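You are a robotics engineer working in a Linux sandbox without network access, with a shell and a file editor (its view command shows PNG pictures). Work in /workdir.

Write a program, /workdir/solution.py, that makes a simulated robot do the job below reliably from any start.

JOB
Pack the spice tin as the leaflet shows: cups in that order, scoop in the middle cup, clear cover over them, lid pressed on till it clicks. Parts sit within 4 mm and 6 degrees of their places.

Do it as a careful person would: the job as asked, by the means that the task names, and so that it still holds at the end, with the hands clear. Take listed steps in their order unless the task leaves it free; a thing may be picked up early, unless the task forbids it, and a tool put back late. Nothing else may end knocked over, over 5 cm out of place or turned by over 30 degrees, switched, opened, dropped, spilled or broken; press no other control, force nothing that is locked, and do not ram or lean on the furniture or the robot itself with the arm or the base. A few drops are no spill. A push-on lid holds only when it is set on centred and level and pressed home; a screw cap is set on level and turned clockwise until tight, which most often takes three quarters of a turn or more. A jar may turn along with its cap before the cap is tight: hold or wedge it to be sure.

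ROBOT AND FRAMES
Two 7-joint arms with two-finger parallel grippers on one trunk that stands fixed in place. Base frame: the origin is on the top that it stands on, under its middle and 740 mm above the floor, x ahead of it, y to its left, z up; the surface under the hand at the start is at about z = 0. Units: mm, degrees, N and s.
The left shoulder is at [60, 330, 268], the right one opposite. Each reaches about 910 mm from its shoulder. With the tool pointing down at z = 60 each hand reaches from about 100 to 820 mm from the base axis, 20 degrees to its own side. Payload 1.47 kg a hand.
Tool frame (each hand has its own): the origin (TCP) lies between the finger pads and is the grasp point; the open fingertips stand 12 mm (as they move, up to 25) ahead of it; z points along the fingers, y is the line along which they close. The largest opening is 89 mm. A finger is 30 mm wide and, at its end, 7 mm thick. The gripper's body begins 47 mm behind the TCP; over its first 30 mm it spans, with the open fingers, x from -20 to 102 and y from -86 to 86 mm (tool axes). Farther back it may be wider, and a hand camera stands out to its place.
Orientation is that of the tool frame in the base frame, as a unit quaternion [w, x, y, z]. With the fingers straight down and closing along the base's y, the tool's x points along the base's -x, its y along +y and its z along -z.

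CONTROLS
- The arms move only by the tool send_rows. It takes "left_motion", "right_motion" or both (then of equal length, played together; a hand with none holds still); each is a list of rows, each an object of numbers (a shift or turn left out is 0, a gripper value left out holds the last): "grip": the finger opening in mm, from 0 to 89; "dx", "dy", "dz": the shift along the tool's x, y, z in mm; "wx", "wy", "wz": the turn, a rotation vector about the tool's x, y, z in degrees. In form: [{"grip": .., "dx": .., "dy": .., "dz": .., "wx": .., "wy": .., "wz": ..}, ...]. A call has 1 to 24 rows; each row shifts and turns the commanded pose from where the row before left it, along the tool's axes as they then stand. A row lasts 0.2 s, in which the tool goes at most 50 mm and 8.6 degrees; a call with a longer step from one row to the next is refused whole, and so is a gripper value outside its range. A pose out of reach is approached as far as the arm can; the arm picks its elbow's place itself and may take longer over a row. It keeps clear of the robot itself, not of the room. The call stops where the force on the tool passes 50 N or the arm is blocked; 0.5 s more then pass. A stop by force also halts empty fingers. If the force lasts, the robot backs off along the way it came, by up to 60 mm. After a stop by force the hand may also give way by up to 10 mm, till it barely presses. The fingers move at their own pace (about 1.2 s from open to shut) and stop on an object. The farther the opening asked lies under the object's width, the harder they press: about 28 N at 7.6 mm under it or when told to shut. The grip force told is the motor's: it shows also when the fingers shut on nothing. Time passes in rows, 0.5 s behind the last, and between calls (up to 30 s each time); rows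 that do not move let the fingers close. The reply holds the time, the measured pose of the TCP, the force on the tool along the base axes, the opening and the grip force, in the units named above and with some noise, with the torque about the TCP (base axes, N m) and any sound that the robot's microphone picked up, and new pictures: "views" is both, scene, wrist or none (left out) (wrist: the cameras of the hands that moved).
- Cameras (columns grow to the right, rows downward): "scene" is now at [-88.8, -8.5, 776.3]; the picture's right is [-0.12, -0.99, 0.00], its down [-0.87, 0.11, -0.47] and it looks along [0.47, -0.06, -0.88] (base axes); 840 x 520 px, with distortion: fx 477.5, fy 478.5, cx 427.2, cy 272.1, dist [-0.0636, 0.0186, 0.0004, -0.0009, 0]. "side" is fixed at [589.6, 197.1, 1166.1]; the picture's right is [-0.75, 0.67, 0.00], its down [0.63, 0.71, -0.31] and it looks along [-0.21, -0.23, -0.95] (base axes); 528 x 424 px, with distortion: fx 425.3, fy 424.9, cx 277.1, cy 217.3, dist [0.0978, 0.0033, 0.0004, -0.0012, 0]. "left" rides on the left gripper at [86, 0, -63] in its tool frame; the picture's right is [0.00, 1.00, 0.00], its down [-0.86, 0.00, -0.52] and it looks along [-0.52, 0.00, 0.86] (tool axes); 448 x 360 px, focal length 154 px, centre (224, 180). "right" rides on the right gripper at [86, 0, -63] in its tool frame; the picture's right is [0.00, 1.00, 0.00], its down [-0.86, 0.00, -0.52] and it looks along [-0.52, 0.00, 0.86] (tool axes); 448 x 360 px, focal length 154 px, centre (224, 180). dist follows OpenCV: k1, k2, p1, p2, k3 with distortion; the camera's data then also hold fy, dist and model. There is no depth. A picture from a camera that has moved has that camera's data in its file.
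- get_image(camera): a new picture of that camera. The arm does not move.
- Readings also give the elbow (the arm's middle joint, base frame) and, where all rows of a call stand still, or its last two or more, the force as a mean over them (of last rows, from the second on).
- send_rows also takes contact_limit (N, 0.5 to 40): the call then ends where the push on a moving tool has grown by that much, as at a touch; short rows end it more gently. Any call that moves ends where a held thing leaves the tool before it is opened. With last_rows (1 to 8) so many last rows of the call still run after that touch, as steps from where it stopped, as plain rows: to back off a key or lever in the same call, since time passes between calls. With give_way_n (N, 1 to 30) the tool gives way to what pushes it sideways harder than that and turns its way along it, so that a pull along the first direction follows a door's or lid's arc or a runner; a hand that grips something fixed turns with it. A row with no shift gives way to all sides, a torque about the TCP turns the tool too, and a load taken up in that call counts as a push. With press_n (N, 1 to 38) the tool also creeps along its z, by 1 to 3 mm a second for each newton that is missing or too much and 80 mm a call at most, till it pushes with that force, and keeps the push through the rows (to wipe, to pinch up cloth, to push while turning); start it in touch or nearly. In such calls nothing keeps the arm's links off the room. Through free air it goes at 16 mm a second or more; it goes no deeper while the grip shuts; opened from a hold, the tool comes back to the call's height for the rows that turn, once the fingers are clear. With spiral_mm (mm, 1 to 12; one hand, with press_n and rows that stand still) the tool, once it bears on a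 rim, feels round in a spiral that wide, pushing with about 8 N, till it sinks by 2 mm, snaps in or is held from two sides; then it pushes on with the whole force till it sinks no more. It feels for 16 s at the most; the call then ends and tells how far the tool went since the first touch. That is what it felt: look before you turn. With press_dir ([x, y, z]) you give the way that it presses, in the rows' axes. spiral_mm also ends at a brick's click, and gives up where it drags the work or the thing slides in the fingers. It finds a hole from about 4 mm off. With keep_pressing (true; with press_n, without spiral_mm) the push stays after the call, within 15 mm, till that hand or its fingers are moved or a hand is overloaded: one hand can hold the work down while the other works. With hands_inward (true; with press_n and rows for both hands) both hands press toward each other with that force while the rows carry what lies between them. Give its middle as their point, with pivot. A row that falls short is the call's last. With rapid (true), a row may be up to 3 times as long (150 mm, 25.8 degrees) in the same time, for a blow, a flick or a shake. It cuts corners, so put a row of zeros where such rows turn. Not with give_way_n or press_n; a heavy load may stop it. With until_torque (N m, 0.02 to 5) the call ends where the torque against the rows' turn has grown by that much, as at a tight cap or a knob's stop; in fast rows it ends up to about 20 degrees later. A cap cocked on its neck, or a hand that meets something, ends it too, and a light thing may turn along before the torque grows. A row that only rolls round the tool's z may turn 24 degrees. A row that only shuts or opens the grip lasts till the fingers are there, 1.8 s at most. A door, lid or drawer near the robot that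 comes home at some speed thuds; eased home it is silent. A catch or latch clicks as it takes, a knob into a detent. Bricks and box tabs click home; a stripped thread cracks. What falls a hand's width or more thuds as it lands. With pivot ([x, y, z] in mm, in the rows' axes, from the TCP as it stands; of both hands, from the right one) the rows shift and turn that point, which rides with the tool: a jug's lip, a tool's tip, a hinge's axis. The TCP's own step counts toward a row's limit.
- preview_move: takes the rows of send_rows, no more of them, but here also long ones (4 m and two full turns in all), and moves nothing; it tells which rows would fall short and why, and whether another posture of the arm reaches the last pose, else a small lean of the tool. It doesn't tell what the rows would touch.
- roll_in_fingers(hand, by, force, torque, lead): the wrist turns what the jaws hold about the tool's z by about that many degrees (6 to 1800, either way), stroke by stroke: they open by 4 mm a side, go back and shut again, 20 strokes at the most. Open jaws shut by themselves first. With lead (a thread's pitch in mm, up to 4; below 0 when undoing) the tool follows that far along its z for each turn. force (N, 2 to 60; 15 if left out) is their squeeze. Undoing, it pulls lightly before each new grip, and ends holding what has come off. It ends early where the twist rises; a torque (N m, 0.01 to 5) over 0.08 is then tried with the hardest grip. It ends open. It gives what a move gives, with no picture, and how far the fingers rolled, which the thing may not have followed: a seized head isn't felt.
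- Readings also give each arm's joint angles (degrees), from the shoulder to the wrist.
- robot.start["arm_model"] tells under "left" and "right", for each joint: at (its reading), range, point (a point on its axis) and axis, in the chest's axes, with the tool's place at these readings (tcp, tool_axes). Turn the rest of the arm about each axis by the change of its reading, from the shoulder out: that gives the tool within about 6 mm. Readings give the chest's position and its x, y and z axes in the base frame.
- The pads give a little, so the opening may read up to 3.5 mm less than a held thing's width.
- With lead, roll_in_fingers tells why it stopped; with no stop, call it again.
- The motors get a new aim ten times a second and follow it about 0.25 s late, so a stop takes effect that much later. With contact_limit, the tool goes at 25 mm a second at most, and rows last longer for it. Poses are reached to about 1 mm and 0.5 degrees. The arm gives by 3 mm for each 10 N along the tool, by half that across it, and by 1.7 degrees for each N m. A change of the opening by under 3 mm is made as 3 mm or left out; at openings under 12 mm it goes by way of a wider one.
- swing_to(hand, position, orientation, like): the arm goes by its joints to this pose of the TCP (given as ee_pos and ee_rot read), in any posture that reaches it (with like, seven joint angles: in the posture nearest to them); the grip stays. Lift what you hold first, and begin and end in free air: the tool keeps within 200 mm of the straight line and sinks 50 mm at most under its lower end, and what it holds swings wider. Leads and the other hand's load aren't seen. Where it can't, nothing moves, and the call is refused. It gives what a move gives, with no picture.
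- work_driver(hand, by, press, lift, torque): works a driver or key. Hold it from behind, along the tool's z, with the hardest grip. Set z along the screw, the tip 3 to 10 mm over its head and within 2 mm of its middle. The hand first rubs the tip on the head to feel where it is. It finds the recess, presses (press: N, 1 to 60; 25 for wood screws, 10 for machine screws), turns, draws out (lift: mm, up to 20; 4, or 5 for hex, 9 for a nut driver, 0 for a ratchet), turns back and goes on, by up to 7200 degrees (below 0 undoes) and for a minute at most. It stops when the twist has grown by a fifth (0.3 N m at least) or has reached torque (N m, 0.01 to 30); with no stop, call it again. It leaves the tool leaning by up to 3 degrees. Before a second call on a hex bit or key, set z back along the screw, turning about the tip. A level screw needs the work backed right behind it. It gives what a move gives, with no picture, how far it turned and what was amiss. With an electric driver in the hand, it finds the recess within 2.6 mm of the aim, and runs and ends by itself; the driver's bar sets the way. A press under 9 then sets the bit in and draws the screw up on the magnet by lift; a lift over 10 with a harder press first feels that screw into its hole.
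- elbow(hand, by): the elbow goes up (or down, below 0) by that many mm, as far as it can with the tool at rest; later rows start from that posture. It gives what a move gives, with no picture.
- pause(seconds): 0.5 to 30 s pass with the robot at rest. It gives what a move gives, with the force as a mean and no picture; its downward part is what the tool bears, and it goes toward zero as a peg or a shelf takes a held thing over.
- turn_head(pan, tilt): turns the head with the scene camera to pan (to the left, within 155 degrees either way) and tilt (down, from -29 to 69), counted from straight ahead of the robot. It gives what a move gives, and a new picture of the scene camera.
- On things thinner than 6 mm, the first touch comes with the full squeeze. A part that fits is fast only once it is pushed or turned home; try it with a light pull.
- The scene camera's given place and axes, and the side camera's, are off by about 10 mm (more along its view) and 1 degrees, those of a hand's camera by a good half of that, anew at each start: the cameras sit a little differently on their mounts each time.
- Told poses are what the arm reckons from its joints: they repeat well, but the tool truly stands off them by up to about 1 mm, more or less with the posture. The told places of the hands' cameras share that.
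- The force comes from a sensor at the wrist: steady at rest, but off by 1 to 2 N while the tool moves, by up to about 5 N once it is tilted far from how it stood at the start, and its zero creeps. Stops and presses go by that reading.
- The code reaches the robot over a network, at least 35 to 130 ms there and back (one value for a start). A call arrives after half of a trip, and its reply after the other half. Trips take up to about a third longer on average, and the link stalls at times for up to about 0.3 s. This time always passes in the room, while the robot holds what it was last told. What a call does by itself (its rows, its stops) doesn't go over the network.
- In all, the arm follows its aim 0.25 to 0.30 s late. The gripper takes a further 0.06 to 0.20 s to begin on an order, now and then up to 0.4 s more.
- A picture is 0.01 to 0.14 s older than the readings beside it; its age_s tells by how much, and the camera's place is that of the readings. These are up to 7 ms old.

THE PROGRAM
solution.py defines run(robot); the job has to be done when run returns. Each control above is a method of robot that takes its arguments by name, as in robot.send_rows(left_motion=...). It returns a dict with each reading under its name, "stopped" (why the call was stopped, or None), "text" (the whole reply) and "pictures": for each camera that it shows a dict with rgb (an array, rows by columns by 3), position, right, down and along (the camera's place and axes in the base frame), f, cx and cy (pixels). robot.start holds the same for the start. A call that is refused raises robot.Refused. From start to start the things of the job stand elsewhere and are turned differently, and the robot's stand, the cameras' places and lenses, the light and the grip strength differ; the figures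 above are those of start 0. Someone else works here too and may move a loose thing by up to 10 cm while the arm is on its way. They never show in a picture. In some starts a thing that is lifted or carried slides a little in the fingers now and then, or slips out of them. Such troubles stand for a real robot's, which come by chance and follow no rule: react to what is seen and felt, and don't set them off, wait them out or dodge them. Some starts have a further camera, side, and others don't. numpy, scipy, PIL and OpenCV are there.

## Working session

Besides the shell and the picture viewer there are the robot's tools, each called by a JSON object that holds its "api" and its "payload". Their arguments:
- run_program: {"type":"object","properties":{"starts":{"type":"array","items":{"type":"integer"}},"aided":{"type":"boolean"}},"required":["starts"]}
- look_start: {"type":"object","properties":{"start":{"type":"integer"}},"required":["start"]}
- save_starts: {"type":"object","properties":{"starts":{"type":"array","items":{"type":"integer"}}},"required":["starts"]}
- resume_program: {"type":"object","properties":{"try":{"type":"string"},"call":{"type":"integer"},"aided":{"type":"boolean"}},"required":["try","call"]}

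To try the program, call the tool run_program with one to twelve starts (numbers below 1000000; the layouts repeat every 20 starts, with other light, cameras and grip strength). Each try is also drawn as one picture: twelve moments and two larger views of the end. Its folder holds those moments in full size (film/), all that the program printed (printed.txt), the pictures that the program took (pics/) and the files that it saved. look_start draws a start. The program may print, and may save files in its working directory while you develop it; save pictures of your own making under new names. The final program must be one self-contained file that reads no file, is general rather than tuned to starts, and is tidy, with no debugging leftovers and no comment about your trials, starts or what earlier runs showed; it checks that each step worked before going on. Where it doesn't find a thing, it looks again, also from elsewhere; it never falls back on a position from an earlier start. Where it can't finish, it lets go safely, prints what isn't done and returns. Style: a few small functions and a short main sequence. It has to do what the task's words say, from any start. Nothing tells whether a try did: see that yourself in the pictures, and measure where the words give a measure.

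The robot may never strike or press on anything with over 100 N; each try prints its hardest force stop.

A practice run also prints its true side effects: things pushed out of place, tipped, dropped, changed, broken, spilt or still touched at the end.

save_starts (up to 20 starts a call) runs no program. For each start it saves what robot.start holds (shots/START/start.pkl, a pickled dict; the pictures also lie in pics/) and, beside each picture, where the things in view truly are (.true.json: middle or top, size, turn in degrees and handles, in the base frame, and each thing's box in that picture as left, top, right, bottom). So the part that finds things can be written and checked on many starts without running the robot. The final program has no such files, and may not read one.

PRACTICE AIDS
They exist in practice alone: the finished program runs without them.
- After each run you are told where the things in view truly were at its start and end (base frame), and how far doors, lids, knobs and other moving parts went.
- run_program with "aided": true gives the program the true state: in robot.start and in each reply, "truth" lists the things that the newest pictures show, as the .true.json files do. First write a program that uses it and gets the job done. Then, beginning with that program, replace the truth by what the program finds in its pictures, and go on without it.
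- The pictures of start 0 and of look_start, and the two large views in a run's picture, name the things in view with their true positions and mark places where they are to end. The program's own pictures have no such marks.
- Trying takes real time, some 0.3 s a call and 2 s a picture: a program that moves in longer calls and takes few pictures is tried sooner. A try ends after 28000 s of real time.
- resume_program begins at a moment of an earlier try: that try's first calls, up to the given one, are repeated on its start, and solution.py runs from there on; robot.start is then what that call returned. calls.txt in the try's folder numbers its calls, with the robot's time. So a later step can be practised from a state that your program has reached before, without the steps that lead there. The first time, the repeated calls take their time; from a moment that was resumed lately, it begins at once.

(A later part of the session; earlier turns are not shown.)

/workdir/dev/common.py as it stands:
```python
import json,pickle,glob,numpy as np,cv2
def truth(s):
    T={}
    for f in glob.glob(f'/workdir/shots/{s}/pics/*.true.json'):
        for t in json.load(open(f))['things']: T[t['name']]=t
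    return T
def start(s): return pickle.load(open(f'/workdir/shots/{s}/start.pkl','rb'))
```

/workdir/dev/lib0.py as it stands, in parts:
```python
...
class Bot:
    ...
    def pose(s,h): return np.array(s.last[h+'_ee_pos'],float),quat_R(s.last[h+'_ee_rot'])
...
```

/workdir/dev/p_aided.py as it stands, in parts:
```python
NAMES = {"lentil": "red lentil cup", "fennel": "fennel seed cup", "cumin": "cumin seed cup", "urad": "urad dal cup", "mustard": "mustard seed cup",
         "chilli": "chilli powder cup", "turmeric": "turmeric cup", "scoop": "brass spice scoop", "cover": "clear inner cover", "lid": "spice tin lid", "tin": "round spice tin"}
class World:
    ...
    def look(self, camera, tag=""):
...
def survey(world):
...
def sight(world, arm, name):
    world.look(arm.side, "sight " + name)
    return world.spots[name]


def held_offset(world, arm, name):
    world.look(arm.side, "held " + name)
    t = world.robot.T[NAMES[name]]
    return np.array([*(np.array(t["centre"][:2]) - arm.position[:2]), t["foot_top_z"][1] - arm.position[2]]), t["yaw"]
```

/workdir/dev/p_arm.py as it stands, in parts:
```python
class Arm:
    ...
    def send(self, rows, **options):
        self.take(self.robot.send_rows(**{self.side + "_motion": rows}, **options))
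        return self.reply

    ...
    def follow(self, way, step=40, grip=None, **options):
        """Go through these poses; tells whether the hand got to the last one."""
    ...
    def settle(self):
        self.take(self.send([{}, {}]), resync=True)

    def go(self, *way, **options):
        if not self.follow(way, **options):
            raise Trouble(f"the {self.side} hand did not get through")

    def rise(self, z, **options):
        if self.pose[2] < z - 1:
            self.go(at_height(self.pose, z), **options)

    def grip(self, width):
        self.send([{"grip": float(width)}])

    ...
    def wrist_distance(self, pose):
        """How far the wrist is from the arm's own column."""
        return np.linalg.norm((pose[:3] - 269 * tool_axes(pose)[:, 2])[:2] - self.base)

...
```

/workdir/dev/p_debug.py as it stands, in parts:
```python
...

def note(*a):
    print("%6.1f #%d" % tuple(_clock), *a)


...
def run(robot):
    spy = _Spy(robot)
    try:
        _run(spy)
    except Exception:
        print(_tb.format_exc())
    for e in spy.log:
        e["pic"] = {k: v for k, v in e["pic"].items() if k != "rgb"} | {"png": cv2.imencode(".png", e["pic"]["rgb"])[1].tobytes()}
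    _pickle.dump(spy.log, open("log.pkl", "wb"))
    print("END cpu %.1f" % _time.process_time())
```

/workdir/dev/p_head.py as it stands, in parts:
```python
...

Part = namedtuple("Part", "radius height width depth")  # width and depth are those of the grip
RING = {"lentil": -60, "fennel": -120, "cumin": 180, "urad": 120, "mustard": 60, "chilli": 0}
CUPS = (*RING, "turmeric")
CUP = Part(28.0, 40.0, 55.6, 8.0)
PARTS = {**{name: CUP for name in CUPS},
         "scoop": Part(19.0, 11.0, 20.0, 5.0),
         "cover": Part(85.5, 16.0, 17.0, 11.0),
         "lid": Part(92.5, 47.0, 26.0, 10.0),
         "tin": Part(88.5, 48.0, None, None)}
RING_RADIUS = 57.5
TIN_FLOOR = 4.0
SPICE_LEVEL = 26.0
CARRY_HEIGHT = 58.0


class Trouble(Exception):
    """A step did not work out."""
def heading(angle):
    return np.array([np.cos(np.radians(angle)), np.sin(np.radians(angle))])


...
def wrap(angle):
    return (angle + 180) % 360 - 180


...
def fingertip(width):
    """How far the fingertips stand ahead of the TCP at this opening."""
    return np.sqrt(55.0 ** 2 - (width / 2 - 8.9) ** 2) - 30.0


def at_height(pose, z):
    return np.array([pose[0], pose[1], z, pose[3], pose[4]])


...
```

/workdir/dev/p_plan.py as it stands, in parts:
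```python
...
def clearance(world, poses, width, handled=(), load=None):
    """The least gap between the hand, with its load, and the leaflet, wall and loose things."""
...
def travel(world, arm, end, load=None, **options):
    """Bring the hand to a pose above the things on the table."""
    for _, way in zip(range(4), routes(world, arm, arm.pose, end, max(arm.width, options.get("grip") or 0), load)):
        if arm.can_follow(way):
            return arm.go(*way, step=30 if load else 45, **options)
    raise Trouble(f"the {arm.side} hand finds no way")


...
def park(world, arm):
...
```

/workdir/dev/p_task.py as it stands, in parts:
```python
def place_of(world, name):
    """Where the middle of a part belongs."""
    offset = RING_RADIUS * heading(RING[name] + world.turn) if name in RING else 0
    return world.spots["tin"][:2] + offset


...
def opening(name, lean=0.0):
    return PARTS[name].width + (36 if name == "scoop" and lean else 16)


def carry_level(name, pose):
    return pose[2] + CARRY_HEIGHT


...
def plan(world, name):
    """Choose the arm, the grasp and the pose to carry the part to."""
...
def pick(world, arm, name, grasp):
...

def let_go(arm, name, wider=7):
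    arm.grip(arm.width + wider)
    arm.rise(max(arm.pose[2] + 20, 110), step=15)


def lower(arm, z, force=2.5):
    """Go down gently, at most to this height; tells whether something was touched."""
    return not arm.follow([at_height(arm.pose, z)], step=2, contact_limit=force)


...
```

View /workdir/view/a.png

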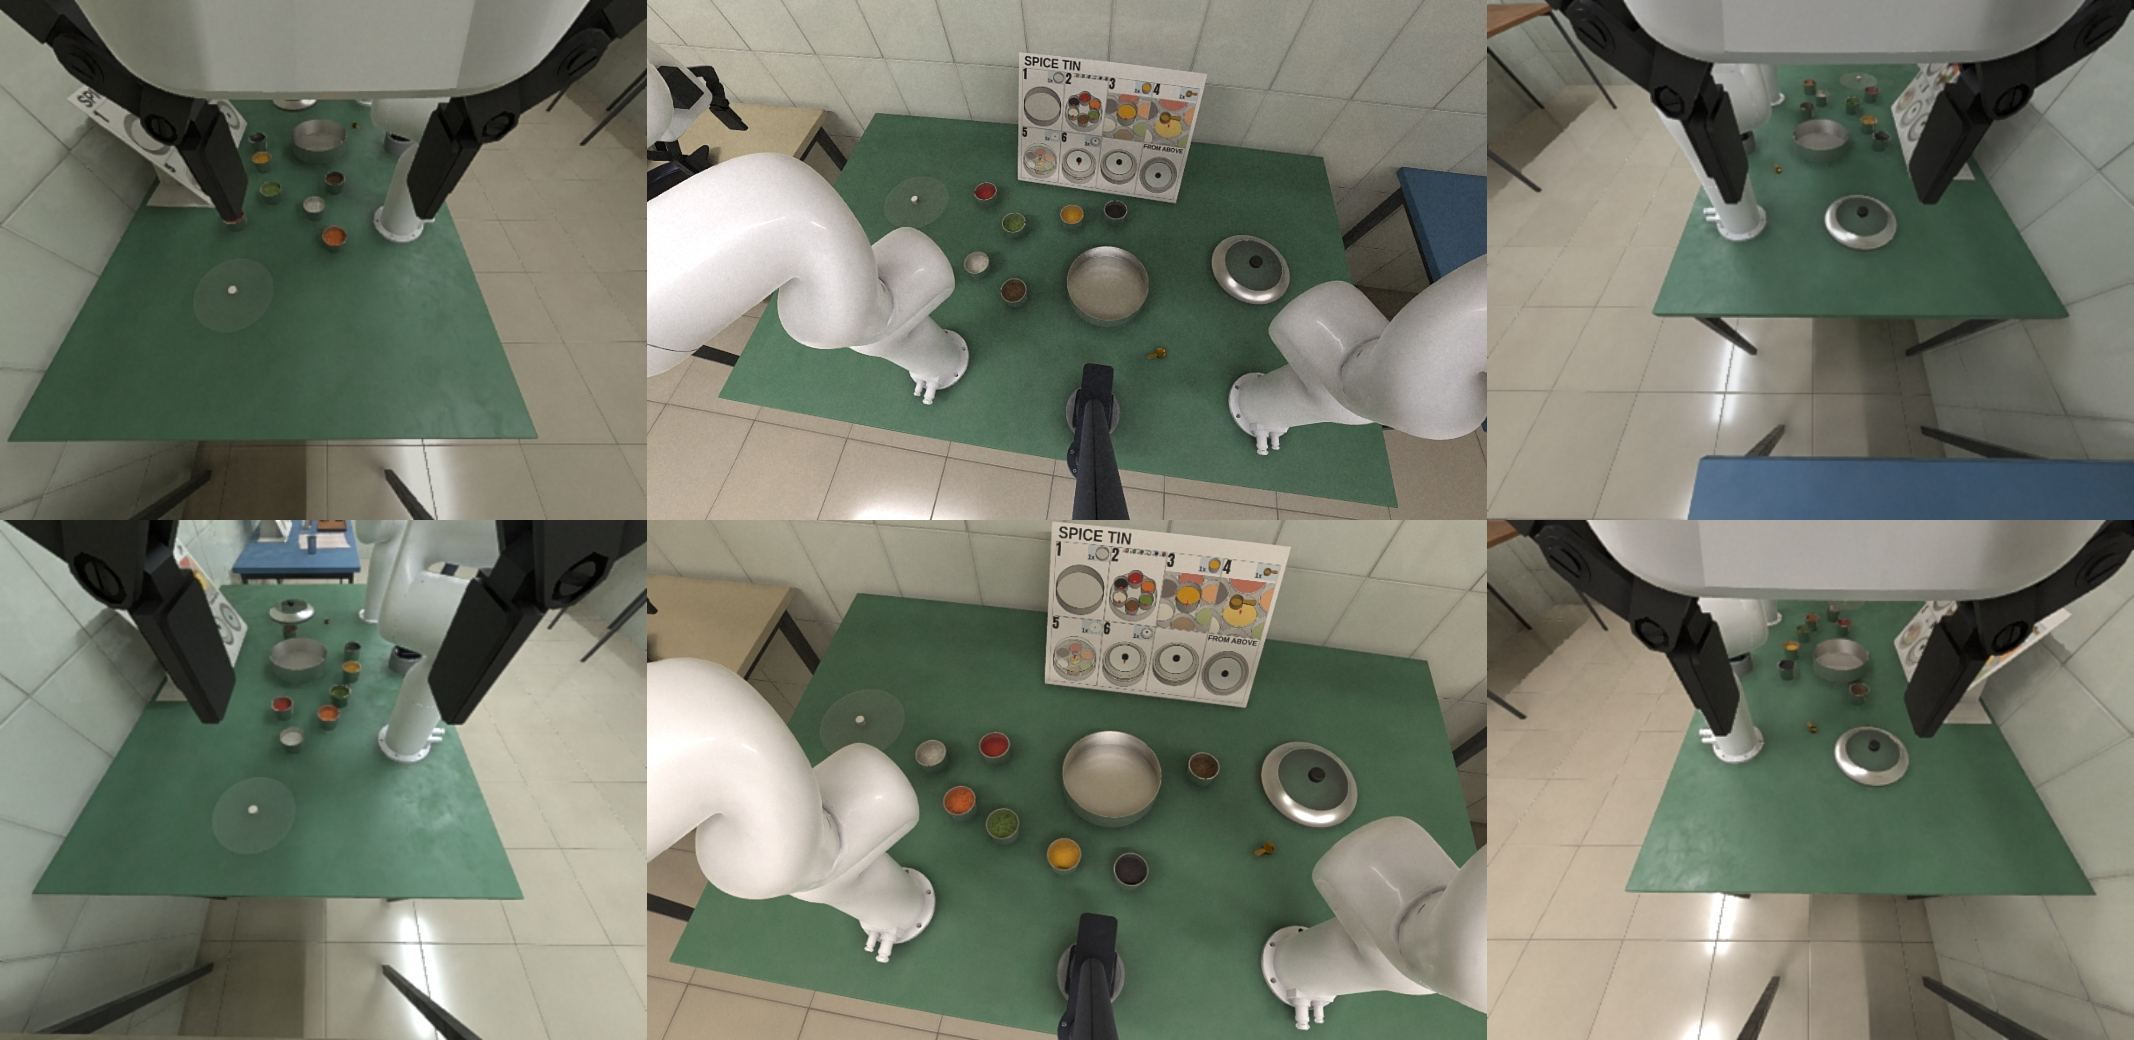

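```bash
cd /workdir; sed -n '1,3p;312,322p' runs/009_start1/calls.txt; wc -l runs/009_start1/calls.txt
cat > dev/t_lid.py <<'EOF'


def run(robot):
    robot.start["arm_model"] = {"left": {"point": [[60, 330, 0]]}, "right": {"point": [[60, -330, 0]]}}
    world = World(robot)
    arm = world.arms[1]
    def show(tag):
        r = arm.reply
        note(tag, r["right_ee_pos"], r["right_ft_force"], r["right_torque"], r["right_width"], r.get("heard"), (r["stopped"] or "")[:30])
    for off in (6, 4, 3, 2):
        arm.go(np.array([374 + off, 82, 112, -60, 0.]), step=10)
        lower(arm, 90, 3); show("touch %d" % off)
        world.look("right", "lid off %d" % off); note(robot.T["round spice tin"]["centre"], robot.T["spice tin lid"])
        arm.rise(112)
    arm.go(np.array([374 + 2.5, 82, 112, -60, 0.]), step=10)
    lower(arm, 90, 3); show("touch")
    for k in range(4):
        arm.send([{}] * 12, press_n=25, give_way_n=2); show("press")
        note(arm.reply["text"][:300])
        if arm.reply.get("heard"): break
    arm.send([{}] * 3); show("rest")
    arm.send([{}] * 3); show("rest")
    for k in range(6):
        arm.send([{"dz": -2.0}, {}, {}]); show("back")
        if arm.reply["right_ft_force"][2] < 1: break
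    arm.grip(42); show("open")
    arm.send([{"dz": -10.0}] * 4); show("up")
    world.look("right", "end"); note(robot.T["round spice tin"]["centre"], robot.T["spice tin lid"])
EOF
cat dev/p_head.py dev/p_arm.py dev/p_plan.py dev/p_aided.py dev/p_task.py dev/t_lid.py dev/p_debug.py > solution.py
```

```text
1 1.5 s send_rows
2 3.1 s send_rows
3 7.5 s swing_to
312 353.5 s preview_move
313 357.6 s send_rows
314 357.6 s get_image
315 358.7 s send_rows
316 361.5 s send_rows
317 362.5 s send_rows
318 365.1 s send_rows
319 367.8 s send_rows
320 370.4 s send_rows
321 373.0 s send_rows
322 374.1 s send_rows
345 runs/009_start1/calls.txt
```

{"api": "resume_program", "payload": {"try": "009_start1", "call": 315, "aided": true}}

```text
start 1: the program ran to its end; ended at 406 s after 38 calls; force stops 0; side effects: none; picture: runs/010_start1/film.png
truly, at the start (base frame, mm): round spice tin middle [374.0, 82.0, 24.0], turned -78.0 degrees; turmeric cup middle [249.0, -82.0, 20.0], turned -117.0 degrees; chilli powder cup middle [312.0, 287.0, 20.0], turned -72.0 degrees; mustard seed cup middle [212.0, 90.0, 20.0], turned 42.0 degrees; urad dal cup middle [470.0, 318.0, 20.0], turned 80.0 degrees; cumin seed cup middle [412.0, -80.0, 20.0], turned 163.0 degrees; fennel seed cup middle [119.0, 184.0, 20.0], turned 42.0 degrees; red lentil cup middle [205.0, 364.0, 20.0], turned -72.0 degrees; brass spice scoop middle [269.0, -170.0, 6.0], turned 148.0 degrees; clear inner cover middle [407.0, 606.0, 8.0], turned -21.0 degrees; spice tin lid middle [497.0, -353.0, 24.0], turned -130.0 degrees; leaflet middle [645.0, 98.0, 133.0], turned -89.0 degrees
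truly, at the end (base frame, mm): round spice tin middle [347.0, 176.0, 24.0], turned -75.0 degrees; turmeric cup middle [349.0, 175.0, 24.0], turned -113.0 degrees; chilli powder cup middle [407.0, 176.0, 24.0], turned -127.0 degrees; mustard seed cup middle [374.0, 226.0, 24.0], turned 69.0 degrees; urad dal cup middle [317.0, 223.0, 24.0], turned 82.0 degrees; cumin seed cup middle [291.0, 170.0, 24.0], turned -153.0 degrees; fennel seed cup middle [322.0, 124.0, 24.0], turned 43.0 degrees; red lentil cup middle [379.0, 126.0, 24.0], turned -85.0 degrees; brass spice scoop middle [346.0, 173.0, 36.0], turned -100.0 degrees; clear inner cover middle [347.0, 177.0, 52.0], turned -19.0 degrees; spice tin lid middle [375.0, 77.0, 53.0], turned -128.0 degrees; leaflet middle [645.0, 98.0, 133.0], turned -89.0 degrees
 379.1]
left_ee_rot: [0.003, 0.708, 0.706, 0.0]
left_ft_force: [0.4, 0.0, -0.1]
left_mean force: [0.34, 0.14, -0.26]
left_torque: [-0.01, 0.06, 0.0]
left_width: 87.6
left_grip_force: 0.0
left_joint angles: [61.7, -81.0, -37.3, 107.4, -57.0, 134.4, 97.5]
left_elbow
 386.6 #25 press [377.4, 78.9, 91.1] [-0.1, -1.4, 23.5] [-0.02, -0.02, 0.03] 27.1 None 
 386.6 #25 t: 386.6
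left_ee_pos: [251.0, 620.1, 379.1]
left_ee_rot: [0.003, 0.708, 0.706, 0.0]
left_ft_force: [0.3, 0.0, -0.1]
left_mean force: [0.34, 0.17, -0.22]
left_torque: [-0.01, 0.04, 0.0]
left_width: 87.6
left_grip_force: 0.1
left_joint angles: [61.7, -81.0, -37.3, 107.4, -57.0, 134.4, 97.5]
left_elbow
 389.6 #26 press [377.4, 78.9, 91.1] [-0.5, -1.4, 23.4] [-0.02, -0.09, 0.03] 27.1 None 
 389.6 #26 t: 389.6
left_ee_pos: [251.0, 620.1, 379.1]
left_ee_rot: [0.003, 0.708, 0.706, 0.0]
left_ft_force: [0.3, 0.0, -0.2]
left_mean force: [0.32, 0.17, -0.22]
left_torque: [-0.01, 0.04, 0.0]
left_width: 87.6
left_grip_force: 0.0
left_joint angles: [61.7, -81.0, -37.3, 107.4, -57.0, 134.4, 97.5]
left_elbow
 392.6 #27 press [377.5, 78.8, 91.1] [-0.3, -1.2, 23.4] [-0.04, -0.07, 0.03] 27.1 None 
 392.6 #27 t: 392.6
left_ee_pos: [251.0, 620.1, 379.1]
left_ee_rot: [0.003, 0.708, 0.706, 0.0]
left_ft_force: [0.3, 0.1, -0.1]
left_mean force: [0.32, 0.18, -0.21]
left_torque: [-0.03, 0.03, 0.0]
left_width: 87.6
left_grip_force: 0.0
left_joint angles: [61.7, -81.0, -37.3, 107.4, -57.0, 134.4, 97.5]
left_elbow
 393.8 #28 rest [377.5, 78.8, 91.1] [-0.3, -1.2, 23.4] [-0.03, -0.07, 0.02] 27.1 None 
 395.1 #29 rest [377.5, 78.8, 91.1] [-0.2, -1.3, 23.4] [-0.03, -0.05, 0.02] 27.1 None 
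 396.3 #30 back [377.3, 78.4, 91.0] [-0.4, 0.4, 19.9] [-0.08, 0.1, -0.05] 27.1 None 
 397.5 #31 back [377.3, 78.2, 91.1] [0.2, 2.2, 15.6] [-0.01, 0.01, -0.03] 27.1 None 
 398.8 #32 back [377.3, 78.1, 91.1] [1.0, 2.1, 12.2] [0.04, -0.01, 0.0] 27.1 None 
 400.0 #33 back [377.2, 77.8, 91.1] [1.7, 3.5, 7.7] [0.23, -0.25, -0.04] 27.1 None 
 401.2 #34 back [376.5, 76.4, 91.0] [1.2, 2.8, 4.8] [0.12, -0.24, -0.01] 27.1 None 
 402.4 #35 back [375.8, 74.6, 91.1] [1.0, 2.3, 3.0] [0.11, -0.18, 0.01] 27.1 None 
 404.1 #36 open [375.5, 74.1, 91.1] [-0.1, 0.4, 0.4] [-0.05, -0.02, 0.01] 42.4 None 
 405.5 #37 up [375.1, 72.8, 129.0] [-0.1, 0.3, -0.1] [-0.04, -0.04, 0.0] 42.4 None 
 405.5 #38 [347.0, 176.0, 24.0] {'name': 'spice tin lid', 'centre': [375.0, 77.0, 53.0], 'size': [185.0, 185.0, 47.0], 'yaw': -128.0, 'tilt': 20, 'foot_top_z': [-13.0, 119.0]}
END cpu 0.7
```

```bash
cd /workdir; grep -v follow runs/010_start1/printed.txt | cut -c1-330 | head -12
```

```text
 359.7 #1 TRUTH moved round spice tin [348.0, 169.0, 24.0] [348.0, 175.0, 24.0] -76.0 -75.0
 362.2 #3 touch 6 [380.1, 83.3, 110.8] [-0.1, -0.5, -1.9] [0.04, -0.01, 0.0] 27.1 None 
 362.2 #4 [348.0, 175.0, 24.0] {'name': 'spice tin lid', 'centre': [381.0, 82.0, 73.0], 'size': [185.0, 185.0, 47.0], 'yaw': -128.0, 'tilt': 1, 'foot_top_z': [47.0, 99.0]}
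 366.7 #8 touch 4 [377.9, 81.7, 109.5] [0.2, -2.5, -1.1] [-0.1, -0.01, 0.06] 27.1 None 
 366.7 #9 [348.0, 175.0, 24.0] {'name': 'spice tin lid', 'centre': [378.0, 81.0, 72.0], 'size': [185.0, 185.0, 47.0], 'yaw': -127.0, 'tilt': 1, 'foot_top_z': [46.0, 97.0]}
 371.1 #13 touch 3 [376.8, 81.9, 110.0] [0.2, -0.4, -1.8] [-0.1, -0.01, 0.01] 27.1 None 
 371.1 #14 [348.0, 175.0, 24.0] {'name': 'spice tin lid', 'centre': [377.0, 80.0, 72.0], 'size': [185.0, 185.0, 47.0], 'yaw': -127.0, 'tilt': 0, 'foot_top_z': [48.0, 96.0]}
 375.9 #18 touch 2 [376.2, 81.6, 109.3] [1.4, -2.5, -0.3] [-0.13, -0.05, -0.04] 27.1 None 
 375.9 #19 [348.0, 175.0, 24.0] {'name': 'spice tin lid', 'centre': [377.0, 80.0, 71.0], 'size': [185.0, 185.0, 47.0], 'yaw': -127.0, 'tilt': 1, 'foot_top_z': [46.0, 96.0]}
 380.5 #23 touch [377.2, 81.2, 107.6] [0.7, -2.2, -1.5] [-0.12, -0.02, 0.01] 27.1 None 
 383.5 #24 press [377.3, 78.9, 91.2] [-1.6, -2.2, 24.2] [-0.01, -0.02, 0.07] 27.1 None 
 383.5 #24 t: 383.5
```

```bash
cd /workdir
sed -i 's/    for off in (6, 4, 3, 2):/    arm.rise(135); arm.go(np.array([374, 82, 135, -60, 0.]), step=30)\n    for off in (6, 4, 3, 2):/; s/note(arm.reply\["text"\]\[:300\])/pass/' dev/t_lid.py
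cat dev/p_head.py dev/p_arm.py dev/p_plan.py dev/p_aided.py dev/p_task.py dev/t_lid.py dev/p_debug.py > solution.py
```

```text
(no output)
```

{"api": "resume_program", "payload": {"try": "009_start1", "call": 311, "aided": true}}

```text
start 1: the program ran to its end; ended at 391 s after 33 calls; force stops 0; side effects: none; picture: runs/011_start1/film.png
truly, at the start (base frame, mm): round spice tin middle [374.0, 82.0, 24.0], turned -78.0 degrees; turmeric cup middle [249.0, -82.0, 20.0], turned -117.0 degrees; chilli powder cup middle [312.0, 287.0, 20.0], turned -72.0 degrees; mustard seed cup middle [212.0, 90.0, 20.0], turned 42.0 degrees; urad dal cup middle [470.0, 318.0, 20.0], turned 80.0 degrees; cumin seed cup middle [412.0, -80.0, 20.0], turned 163.0 degrees; fennel seed cup middle [119.0, 184.0, 20.0], turned 42.0 degrees; red lentil cup middle [205.0, 364.0, 20.0], turned -72.0 degrees; brass spice scoop middle [269.0, -170.0, 6.0], turned 148.0 degrees; clear inner cover middle [407.0, 606.0, 8.0], turned -21.0 degrees; spice tin lid middle [497.0, -353.0, 24.0], turned -130.0 degrees; leaflet middle [645.0, 98.0, 133.0], turned -89.0 degrees
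truly, at the end (base frame, mm): round spice tin middle [374.0, 82.0, 24.0], turned -78.0 degrees; turmeric cup middle [375.0, 81.0, 24.0], turned -115.0 degrees; chilli powder cup middle [433.0, 81.0, 24.0], turned -129.0 degrees; mustard seed cup middle [402.0, 132.0, 24.0], turned 67.0 degrees; urad dal cup middle [345.0, 131.0, 24.0], turned 80.0 degrees; cumin seed cup middle [317.0, 79.0, 24.0], turned -156.0 degrees; fennel seed cup middle [346.0, 31.0, 24.0], turned 40.0 degrees; red lentil cup middle [403.0, 32.0, 24.0], turned -87.0 degrees; brass spice scoop middle [374.0, 81.0, 36.0], turned -90.0 degrees; clear inner cover middle [374.0, 82.0, 52.0], turned -21.0 degrees; spice tin lid middle [374.0, 82.0, 63.0], turned -129.0 degrees; leaflet middle [645.0, 98.0, 133.0], turned -89.0 degrees
s asked; the commanded pose now lies on the row's line, as far along as the tool got
 368.3 #13 touch 3 [376.1, 81.8, 112.9] [0.0, 1.0, -2.1] [0.02, -0.03, 0.0] 25.6 None 
 368.3 #14 [374.0, 82.0, 24.0] {'name': 'spice tin lid', 'centre': [375.0, 81.0, 67.0], 'size': [185.0, 185.0, 47.0], 'yaw': -129.0, 'tilt': 3, 'foot_top_z': [37.0, 97.0]}
 369.4 #15 follow right [376.  82. 112. -60.   0.] miss [0.2 0.  0.4] 0.44 
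 370.4 #16 follow right [376.  82.  90. -60.   0.] miss [-0.2  0.6 21.8] 0.44 stopped in row 2 (right hand): the force on the tool changed by as much as was asked; the commanded pose now lies on the row's line, as far along as the tool got
 371.4 #17 touch 2 [375.9, 82.9, 112.7] [-1.3, 1.3, -2.1] [0.1, 0.02, 0.05] 25.6 None 
 371.4 #18 [374.0, 82.0, 24.0] {'name': 'spice tin lid', 'centre': [375.0, 82.0, 67.0], 'size': [185.0, 185.0, 47.0], 'yaw': -129.0, 'tilt': 2, 'foot_top_z': [38.0, 96.0]}
 372.5 #19 follow right [376.5  82.  112.  -60.    0. ] miss [-0.3  0.5  0. ] 0.19 
 373.7 #20 follow right [376.5  82.   90.  -60.    0. ] miss [ 0.3  0.  25.2] 0.36 stopped in row 3 (right hand): the force on the tool changed by as much as was asked; the commanded pose now lies on the row's line, as far along as the tool got
 374.7 #21 touch [376.8, 82.0, 115.2] [-2.2, 0.2, 6.2] [-0.05, 0.07, -0.01] 13.9 None 
 377.8 #22 EXTRA send_rows {'heard': 'snap'}
 377.8 #22 press [377.7, 81.9, 111.3] [0.0, -1.2, 25.0] [-0.11, 0.08, 0.06] 14.4 snap 
 379.0 #23 rest [377.7, 81.9, 111.3] [-0.2, -1.4, 25.1] [-0.07, 0.04, 0.06] 14.4 None 
 380.2 #24 rest [377.7, 81.9, 111.3] [0.0, -1.3, 25.0] [-0.09, 0.08, 0.04] 14.4 None 
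 381.4 #25 back [378.0, 81.6, 111.3] [1.7, 0.3, 19.9] [-0.01, 0.01, 0.03] 14.4 None 
 382.6 #26 back [378.0, 81.6, 111.3] [1.5, 2.2, 16.6] [-0.01, -0.03, -0.01] 14.4 None 
 383.9 #27 back [377.9, 81.5, 111.4] [2.4, 3.8, 12.0] [0.1, -0.05, 0.0] 14.4 None 
 385.1 #28 back [377.7, 81.4, 111.3] [3.0, 5.5, 8.2] [0.13, -0.09, -0.01] 14.4 None 
 386.3 #29 back [377.4, 80.4, 111.7] [2.8, 3.5, 5.5] [0.19, -0.11, 0.01] 14.8 None 
 387.6 #30 back [376.5, 79.0, 112.0] [0.8, 2.2, 5.6] [0.06, -0.09, 0.01] 13.9 None 
 389.2 #31 open [376.8, 78.9, 112.0] [-0.3, 0.4, 0.2] [-0.06, -0.06, 0.0] 42.0 None 
 390.6 #32 up [375.8, 78.7, 149.5] [-0.1, 0.1, 0.1] [-0.02, -0.02, 0.0] 42.0 None 
 390.6 #33 [374.0, 82.0, 24.0] {'name': 'spice tin lid', 'centre': [374.0, 82.0, 63.0], 'size': [185.0, 185.0, 47.0], 'yaw': -129.0, 'tilt': 0, 'foot_top_z': [39.0, 86.0]}
END cpu 0.7
```

```bash
cd /workdir; grep -v follow runs/011_start1/printed.txt | cut -c1-230 | head -8
```

```text
 361.9 #5 touch 6 [378.3, 81.9, 113.9] [0.5, 1.6, -1.9] [0.02, 0.0, -0.02] 25.6 None 
 361.9 #6 [374.0, 82.0, 24.0] {'name': 'spice tin lid', 'centre': [377.0, 81.0, 68.0], 'size': [185.0, 185.0, 47.0], 'yaw': -129.0, 'tilt': 4, 'foot_top_z': [37.0, 100.0]}
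 365.1 #9 touch 4 [378.2, 82.2, 113.2] [0.0, 0.5, -1.7] [-0.08, 0.0, 0.01] 25.6 None 
 365.1 #10 [374.0, 82.0, 24.0] {'name': 'spice tin lid', 'centre': [377.0, 82.0, 68.0], 'size': [185.0, 185.0, 47.0], 'yaw': -129.0, 'tilt': 3, 'foot_top_z': [37.0, 99.0]}
 368.3 #13 touch 3 [376.1, 81.8, 112.9] [0.0, 1.0, -2.1] [0.02, -0.03, 0.0] 25.6 None 
 368.3 #14 [374.0, 82.0, 24.0] {'name': 'spice tin lid', 'centre': [375.0, 81.0, 67.0], 'size': [185.0, 185.0, 47.0], 'yaw': -129.0, 'tilt': 3, 'foot_top_z': [37.0, 97.0]}
 371.4 #17 touch 2 [375.9, 82.9, 112.7] [-1.3, 1.3, -2.1] [0.1, 0.02, 0.05] 25.6 None 
 371.4 #18 [374.0, 82.0, 24.0] {'name': 'spice tin lid', 'centre': [375.0, 82.0, 67.0], 'size': [185.0, 185.0, 47.0], 'yaw': -129.0, 'tilt': 2, 'foot_top_z': [38.0, 96.0]}
```

```bash
cd /workdir
python - <<'EOF'
import sys; sys.path.insert(0,'dev')
from common import *
from scipy.spatial.transform import Rotation as R
np.set_printoptions(suppress=True,precision=2)
for s in range(20):
    st=start(s); o=[]
    for h in ('left','right'):
        p=st['pictures'][h]; A=R.from_quat(np.roll(st[h+'_ee_rot'],-1)).as_matrix()
        o.append((np.round(A.T@(p['position']-st[h+'_ee_pos'])),A.T@p['along'],p['f'],p['rgb'].shape[:2],'dist' in p))
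    print(s,*o[0],'|',*o[1][:3], st['pictures']['scene']['f'],st['pictures']['scene']['rgb'].shape[:2], np.round(st['arm_model']['left']['point'][0]))
EOF
```

```text
0 [ 87.   0. -63.] [-0.52 -0.    0.86] 154.0 (360, 448) False | [ 87.  -0. -63.] [-0.52 -0.    0.86] 154.0 477.5 (520, 840) [ 60. 330.   0.]
1 [ 84.  -1. -61.] [-0.52 -0.    0.86] 154.0 (360, 448) False | [ 86.  -1. -62.] [-0.52 -0.    0.86] 154.0 349.6 (520, 840) [ 60. 330.   0.]
2 [ 87.   0. -63.] [-0.52  0.    0.86] 154.0 (360, 448) False | [ 88.   0. -62.] [-0.52  0.    0.86] 154.0 456.6 (520, 840) [ 60. 330.   0.]
3 [ 86.   0. -63.] [-0.52  0.    0.86] 154.0 (360, 448) False | [ 86.   1. -63.] [-0.52  0.    0.86] 154.0 366.6 (520, 840) [ 60. 330.   0.]
4 [ 85.   0. -63.] [-0.52  0.    0.86] 154.0 (360, 448) False | [ 86.   0. -63.] [-0.52  0.    0.86] 154.0 436.3 (520, 840) [ 60. 330.   0.]
5 [ 87.   1. -63.] [-0.52  0.    0.86] 154.0 (360, 448) False | [ 87.   0. -63.] [-0.52  0.    0.86] 154.0 406.9 (520, 840) [ 60. 330.   0.]
6 [ 86.   1. -63.] [-0.52 -0.    0.86] 154.0 (360, 448) False | [ 86.   1. -62.] [-0.52 -0.    0.86] 154.0 364.1 (520, 840) [ 60. 330.   0.]
7 [ 86.  -1. -63.] [-0.52  0.    0.86] 154.0 (360, 448) False | [ 85.  -1. -63.] [-0.52  0.    0.86] 154.0 352.2 (520, 840) [ 60. 330.   0.]
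8 [ 87.   0. -63.] [-0.52  0.    0.86] 154.0 (360, 448) False | [ 87.   1. -63.] [-0.52  0.    0.86] 154.0 470.4 (520, 840) [ 60. 330.   0.]
9 [ 85.   1. -63.] [-0.52 -0.    0.86] 154.0 (360, 448) False | [ 85.   1. -63.] [-0.52  0.    0.86] 154.0 464.2 (520, 840) [ 60. 330.   0.]
10 [ 86.   1. -63.] [-0.52 -0.    0.86] 154.0 (360, 448) False | [ 86.   1. -63.] [-0.52  0.    0.86] 154.0 346.8 (520, 840) [ 60. 330.   0.]
11 [ 86.   0. -63.] [-0.52  0.    0.86] 154.0 (360, 448) False | [ 87.   0. -63.] [-0.52  0.    0.85] 154.0 424.8 (520, 840) [ 60. 330.   0.]
12 [ 86.  -1. -63.] [-0.52  0.    0.86] 154.0 (360, 448) False | [ 86.  -1. -63.] [-0.52  0.    0.86] 154.0 466.2 (520, 840) [ 60. 330.   0.]
13 [ 86.  -1. -63.] [-0.52 -0.    0.86] 154.0 (360, 448) False | [ 86.  -1. -63.] [-0.52 -0.    0.86] 154.0 353.6 (520, 840) [ 60. 330.   0.]
14 [ 86.   0. -63.] [-0.52  0.    0.86] 154.0 (360, 448) False | [ 87.   0. -63.] [-0.52  0.    0.86] 154.0 387.7 (520, 840) [ 60. 330.   0.]
15 [ 87.  -1. -63.] [-0.52 -0.    0.85] 154.0 (360, 448) False | [ 88.  -1. -62.] [-0.52 -0.    0.85] 154.0 391.7 (520, 840) [ 60. 330.   0.]
16 [ 86.   0. -63.] [-0.52 -0.    0.86] 154.0 (360, 448) False | [ 86.   1. -63.] [-0.52  0.    0.86] 154.0 424.7 (520, 840) [ 60. 330.   0.]
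17 [ 86.   1. -63.] [-0.52 -0.    0.86] 154.0 (360, 448) False | [ 85.   0. -63.] [-0.52 -0.    0.86] 154.0 364.0 (520, 840) [ 60. 330.   0.]
18 [ 86.  -1. -63.] [-0.52 -0.    0.86] 154.0 (360, 448) False | [ 86.  -0. -62.] [-0.52 -0.    0.86] 154.0 447.4 (520, 840) [ 60. 330.   0.]
19 [ 87.   1. -63.] [-0.52  0.    0.86] 154.0 (360, 448) False | [ 87.   0. -63.] [-0.52  0.    0.86] 154.0 364.5 (520, 840) [ 60. 330.   0.]
```

```bash
cd /workdir; python - <<'EOF'
import re
h=open('dev/p_head.py').read()
h=h.replace('Part = namedtuple("Part", "radius height width depth")','Part = namedtuple("Part", "radius height width depth carry")')
h=h.replace('Part(28.0, 40.0, 55.6, 8.0)','Part(28.0, 40.0, 55.6, 8.0, 58.0)').replace('Part(19.0, 11.0, 20.0, 5.0)','Part(19.0, 11.0, 20.0, 5.0, 58.0)')
h=h.replace('Part(85.5, 16.0, 17.0, 11.0)','Part(85.5, 16.0, 17.0, 11.0, 58.0)').replace('Part(92.5, 47.0, 26.0, 10.0)','Part(92.5, 47.0, 27.0, 16.0, 72.0)').replace('None, None)','None, None, None)').replace('CARRY_HEIGHT = 58.0\n','')
open('dev/p_head.py','w').write(h)
t=open('dev/p_task.py').read()
t=t.replace('pose[2] + CARRY_HEIGHT','pose[2] + PARTS[name].carry')
i=t.index('def let_go'); 
t=t[:i]+'''def let_go(arm, wider):
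    arm.grip(arm.width + wider)
    arm.rise(max(arm.pose[2] + 25, 110), step=10)


def lower(arm, z, force=2.5):
    """Go down gently, at most to this height; tells whether something was touched."""
    return not arm.follow([at_height(arm.pose, z)], step=2, contact_limit=force)


def align(world, arm, name):
    """Bring the held part over its place; gives the height of its foot, counted from the TCP."""
    for _ in range(3):
        offset, turned = held_offset(world, arm, name)
        turn = wrap(world.turn - 90 - turned) if name == "scoop" else 0
        shift = place_of(world, name) - arm.position[:2] - offset[:2]
        note("align", name, np.round(offset, 1), np.round(shift, 1), turn, "tilt", world.robot.T[NAMES[name]]["tilt"], arm.width)
        arm.go(np.array([*(arm.position[:2] + shift), arm.pose[2], arm.pose[3] + turn, 0]), step=20)
        if np.linalg.norm(shift) < 3:
            break
    return offset[2] - PARTS[name].height


def put_cup(world, arm, name):
    foot = align(world, arm, name)
    lowest = TIN_FLOOR + CUP.height + 2 + fingertip(CUP.width) if world.packed else TIN_FLOOR - foot - 3
    arm.go(at_height(arm.pose, lowest + 6), step=5, contact_limit=4)
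    note("touched", lower(arm, lowest), arm.position[2] + foot)
    world.look(arm.side, "low " + name)
    let_go(arm, 7)


def put_flat(world, arm, name, level):
    foot = align(world, arm, name)
    arm.go(at_height(arm.pose, level - foot + 6), step=4, contact_limit=4)
    note("touched", lower(arm, level - foot - 4), arm.position[2] + foot)
    let_go(arm, 3.2 if name == "scoop" else 10)


def put_lid(world, arm, name):
    foot = align(world, arm, name)
    note("touched", lower(arm, 30 - foot, 3), arm.position[2] + foot)
    for force in (24, 34):
        reply = arm.send([{}] * 12, press_n=force, give_way_n=2)
        note("press", force, arm.position[2] + foot, reply[arm.side + "_ft_force"], arm.width, reply.get("heard"))
        if reply.get("heard"):
            break
    for _ in range(6):
        push = arm.reply[arm.side + "_ft_force"][2]
        if push < 3:
            break
        arm.send([{"dz": -0.45 * push}, {}, {}])
        note("back", arm.position, arm.reply[arm.side + "_ft_force"])
    arm.grip(44)
    arm.settle()
    arm.rise(150, step=10)


def beside(world, arm, name, over):
    options = [np.array([*(over[:2] + 165 * heading(over[3] + s)), *over[2:]]) for s in (90, -90)]
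    options = [p for p in options if clearance(world, [p], arm.width, PARTS, name) > 15 and arm.wrist_distance(p) > 180]
    if options:
        travel(world, arm, min(options, key=lambda p: np.linalg.norm(p[:2] - arm.pose[:2])), name)
        world.look(arm.side, "beside " + name)


def pack(world, name):
    for _ in range(5):
        try:
            arm, grasp, over = plan(world, name)
            note("PLAN", name, arm.side, np.round(grasp), np.round(over))
            grasp = pick(world, arm, name, grasp)
            if name in ("cover", "lid", "scoop"):
                world.look(arm.side, "lifted " + name)
            if name in ("cover", "lid") and not grasp[4]:
                beside(world, arm, name, over)
            travel(world, arm, over, name)
            if grasp[4]:
                arm.go(at_height(over, grasp[2] + 6), step=5, contact_limit=4)
                note("touched", lower(arm, grasp[2] - 4))
                let_go(arm, 14)
                sight(world, arm, name)
                continue
            if name in CUPS:
                put_cup(world, arm, name)
            elif name == "lid":
                put_lid(world, arm, name)
            else:
                put_flat(world, arm, name, TIN_FLOOR + (SPICE_LEVEL if name == "scoop" else CUP.height))
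            world.packed.append(name)
            tin = world.spots["tin"][:2]
            travel(world, arm, np.array([*(tin - 30 * heading(arm.pose[3])), 150 if name == "lid" else 125, arm.pose[3], 0]), grip=88)
            world.look(arm.side, "check " + name)
            t = world.robot.T[NAMES[name]]
            note("RESULT", name, np.round(world.spots[name][:2] - place_of(world, name), 1), t["foot_top_z"], t["yaw"], t["tilt"], np.round(tin))
            return
        except Trouble as trouble:
            note("TROUBLE", name, trouble)
            for arm in world.arms:
                if not arm.parked:
                    world.look(arm.side, "trouble " + name)
                    note("  state", arm.position, arm.width, world.robot.T[NAMES[name]])
                    arm.grip(opening(name))
                    arm.rise(150)
                    world.look(arm.side, "trouble " + name)
                    world.look("scene", "trouble " + name)
                    note("  state", world.robot.T[NAMES[name]])
    raise Trouble(f"the {name} is not packed")


def run(robot):
    world = World(robot)
    try:
        survey(world)
        for name in (*CUPS, "scoop", "cover", "lid"):
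            pack(world, name)
    except Trouble as trouble:
        print("Not finished:", trouble)
    for arm in world.arms:
        park(world, arm)
'''
open('dev/p_task.py','w').write(t)
d=open('dev/p_debug.py').read()
d=d.replace('''def note(*a):
    print("%6.1f #%d" % tuple(_clock), *a)''','''_lines = []


def note(*a):
    _lines.append(" ".join(map(str, ("%6.1f #%d" % tuple(_clock), *a))))''')
d=d.replace('''    print("END cpu''','''    open("notes.txt", "w").write("\\n".join(_lines) + "\\n")
    print("END cpu''')
open('dev/p_debug.py','w').write(d)
EOF
cat dev/p_head.py dev/p_arm.py dev/p_plan.py dev/p_aided.py dev/p_task.py dev/p_debug.py > solution.py; python -c "import ast;ast.parse(open('/workdir/solution.py').read())"
```

```text
(no output)
```

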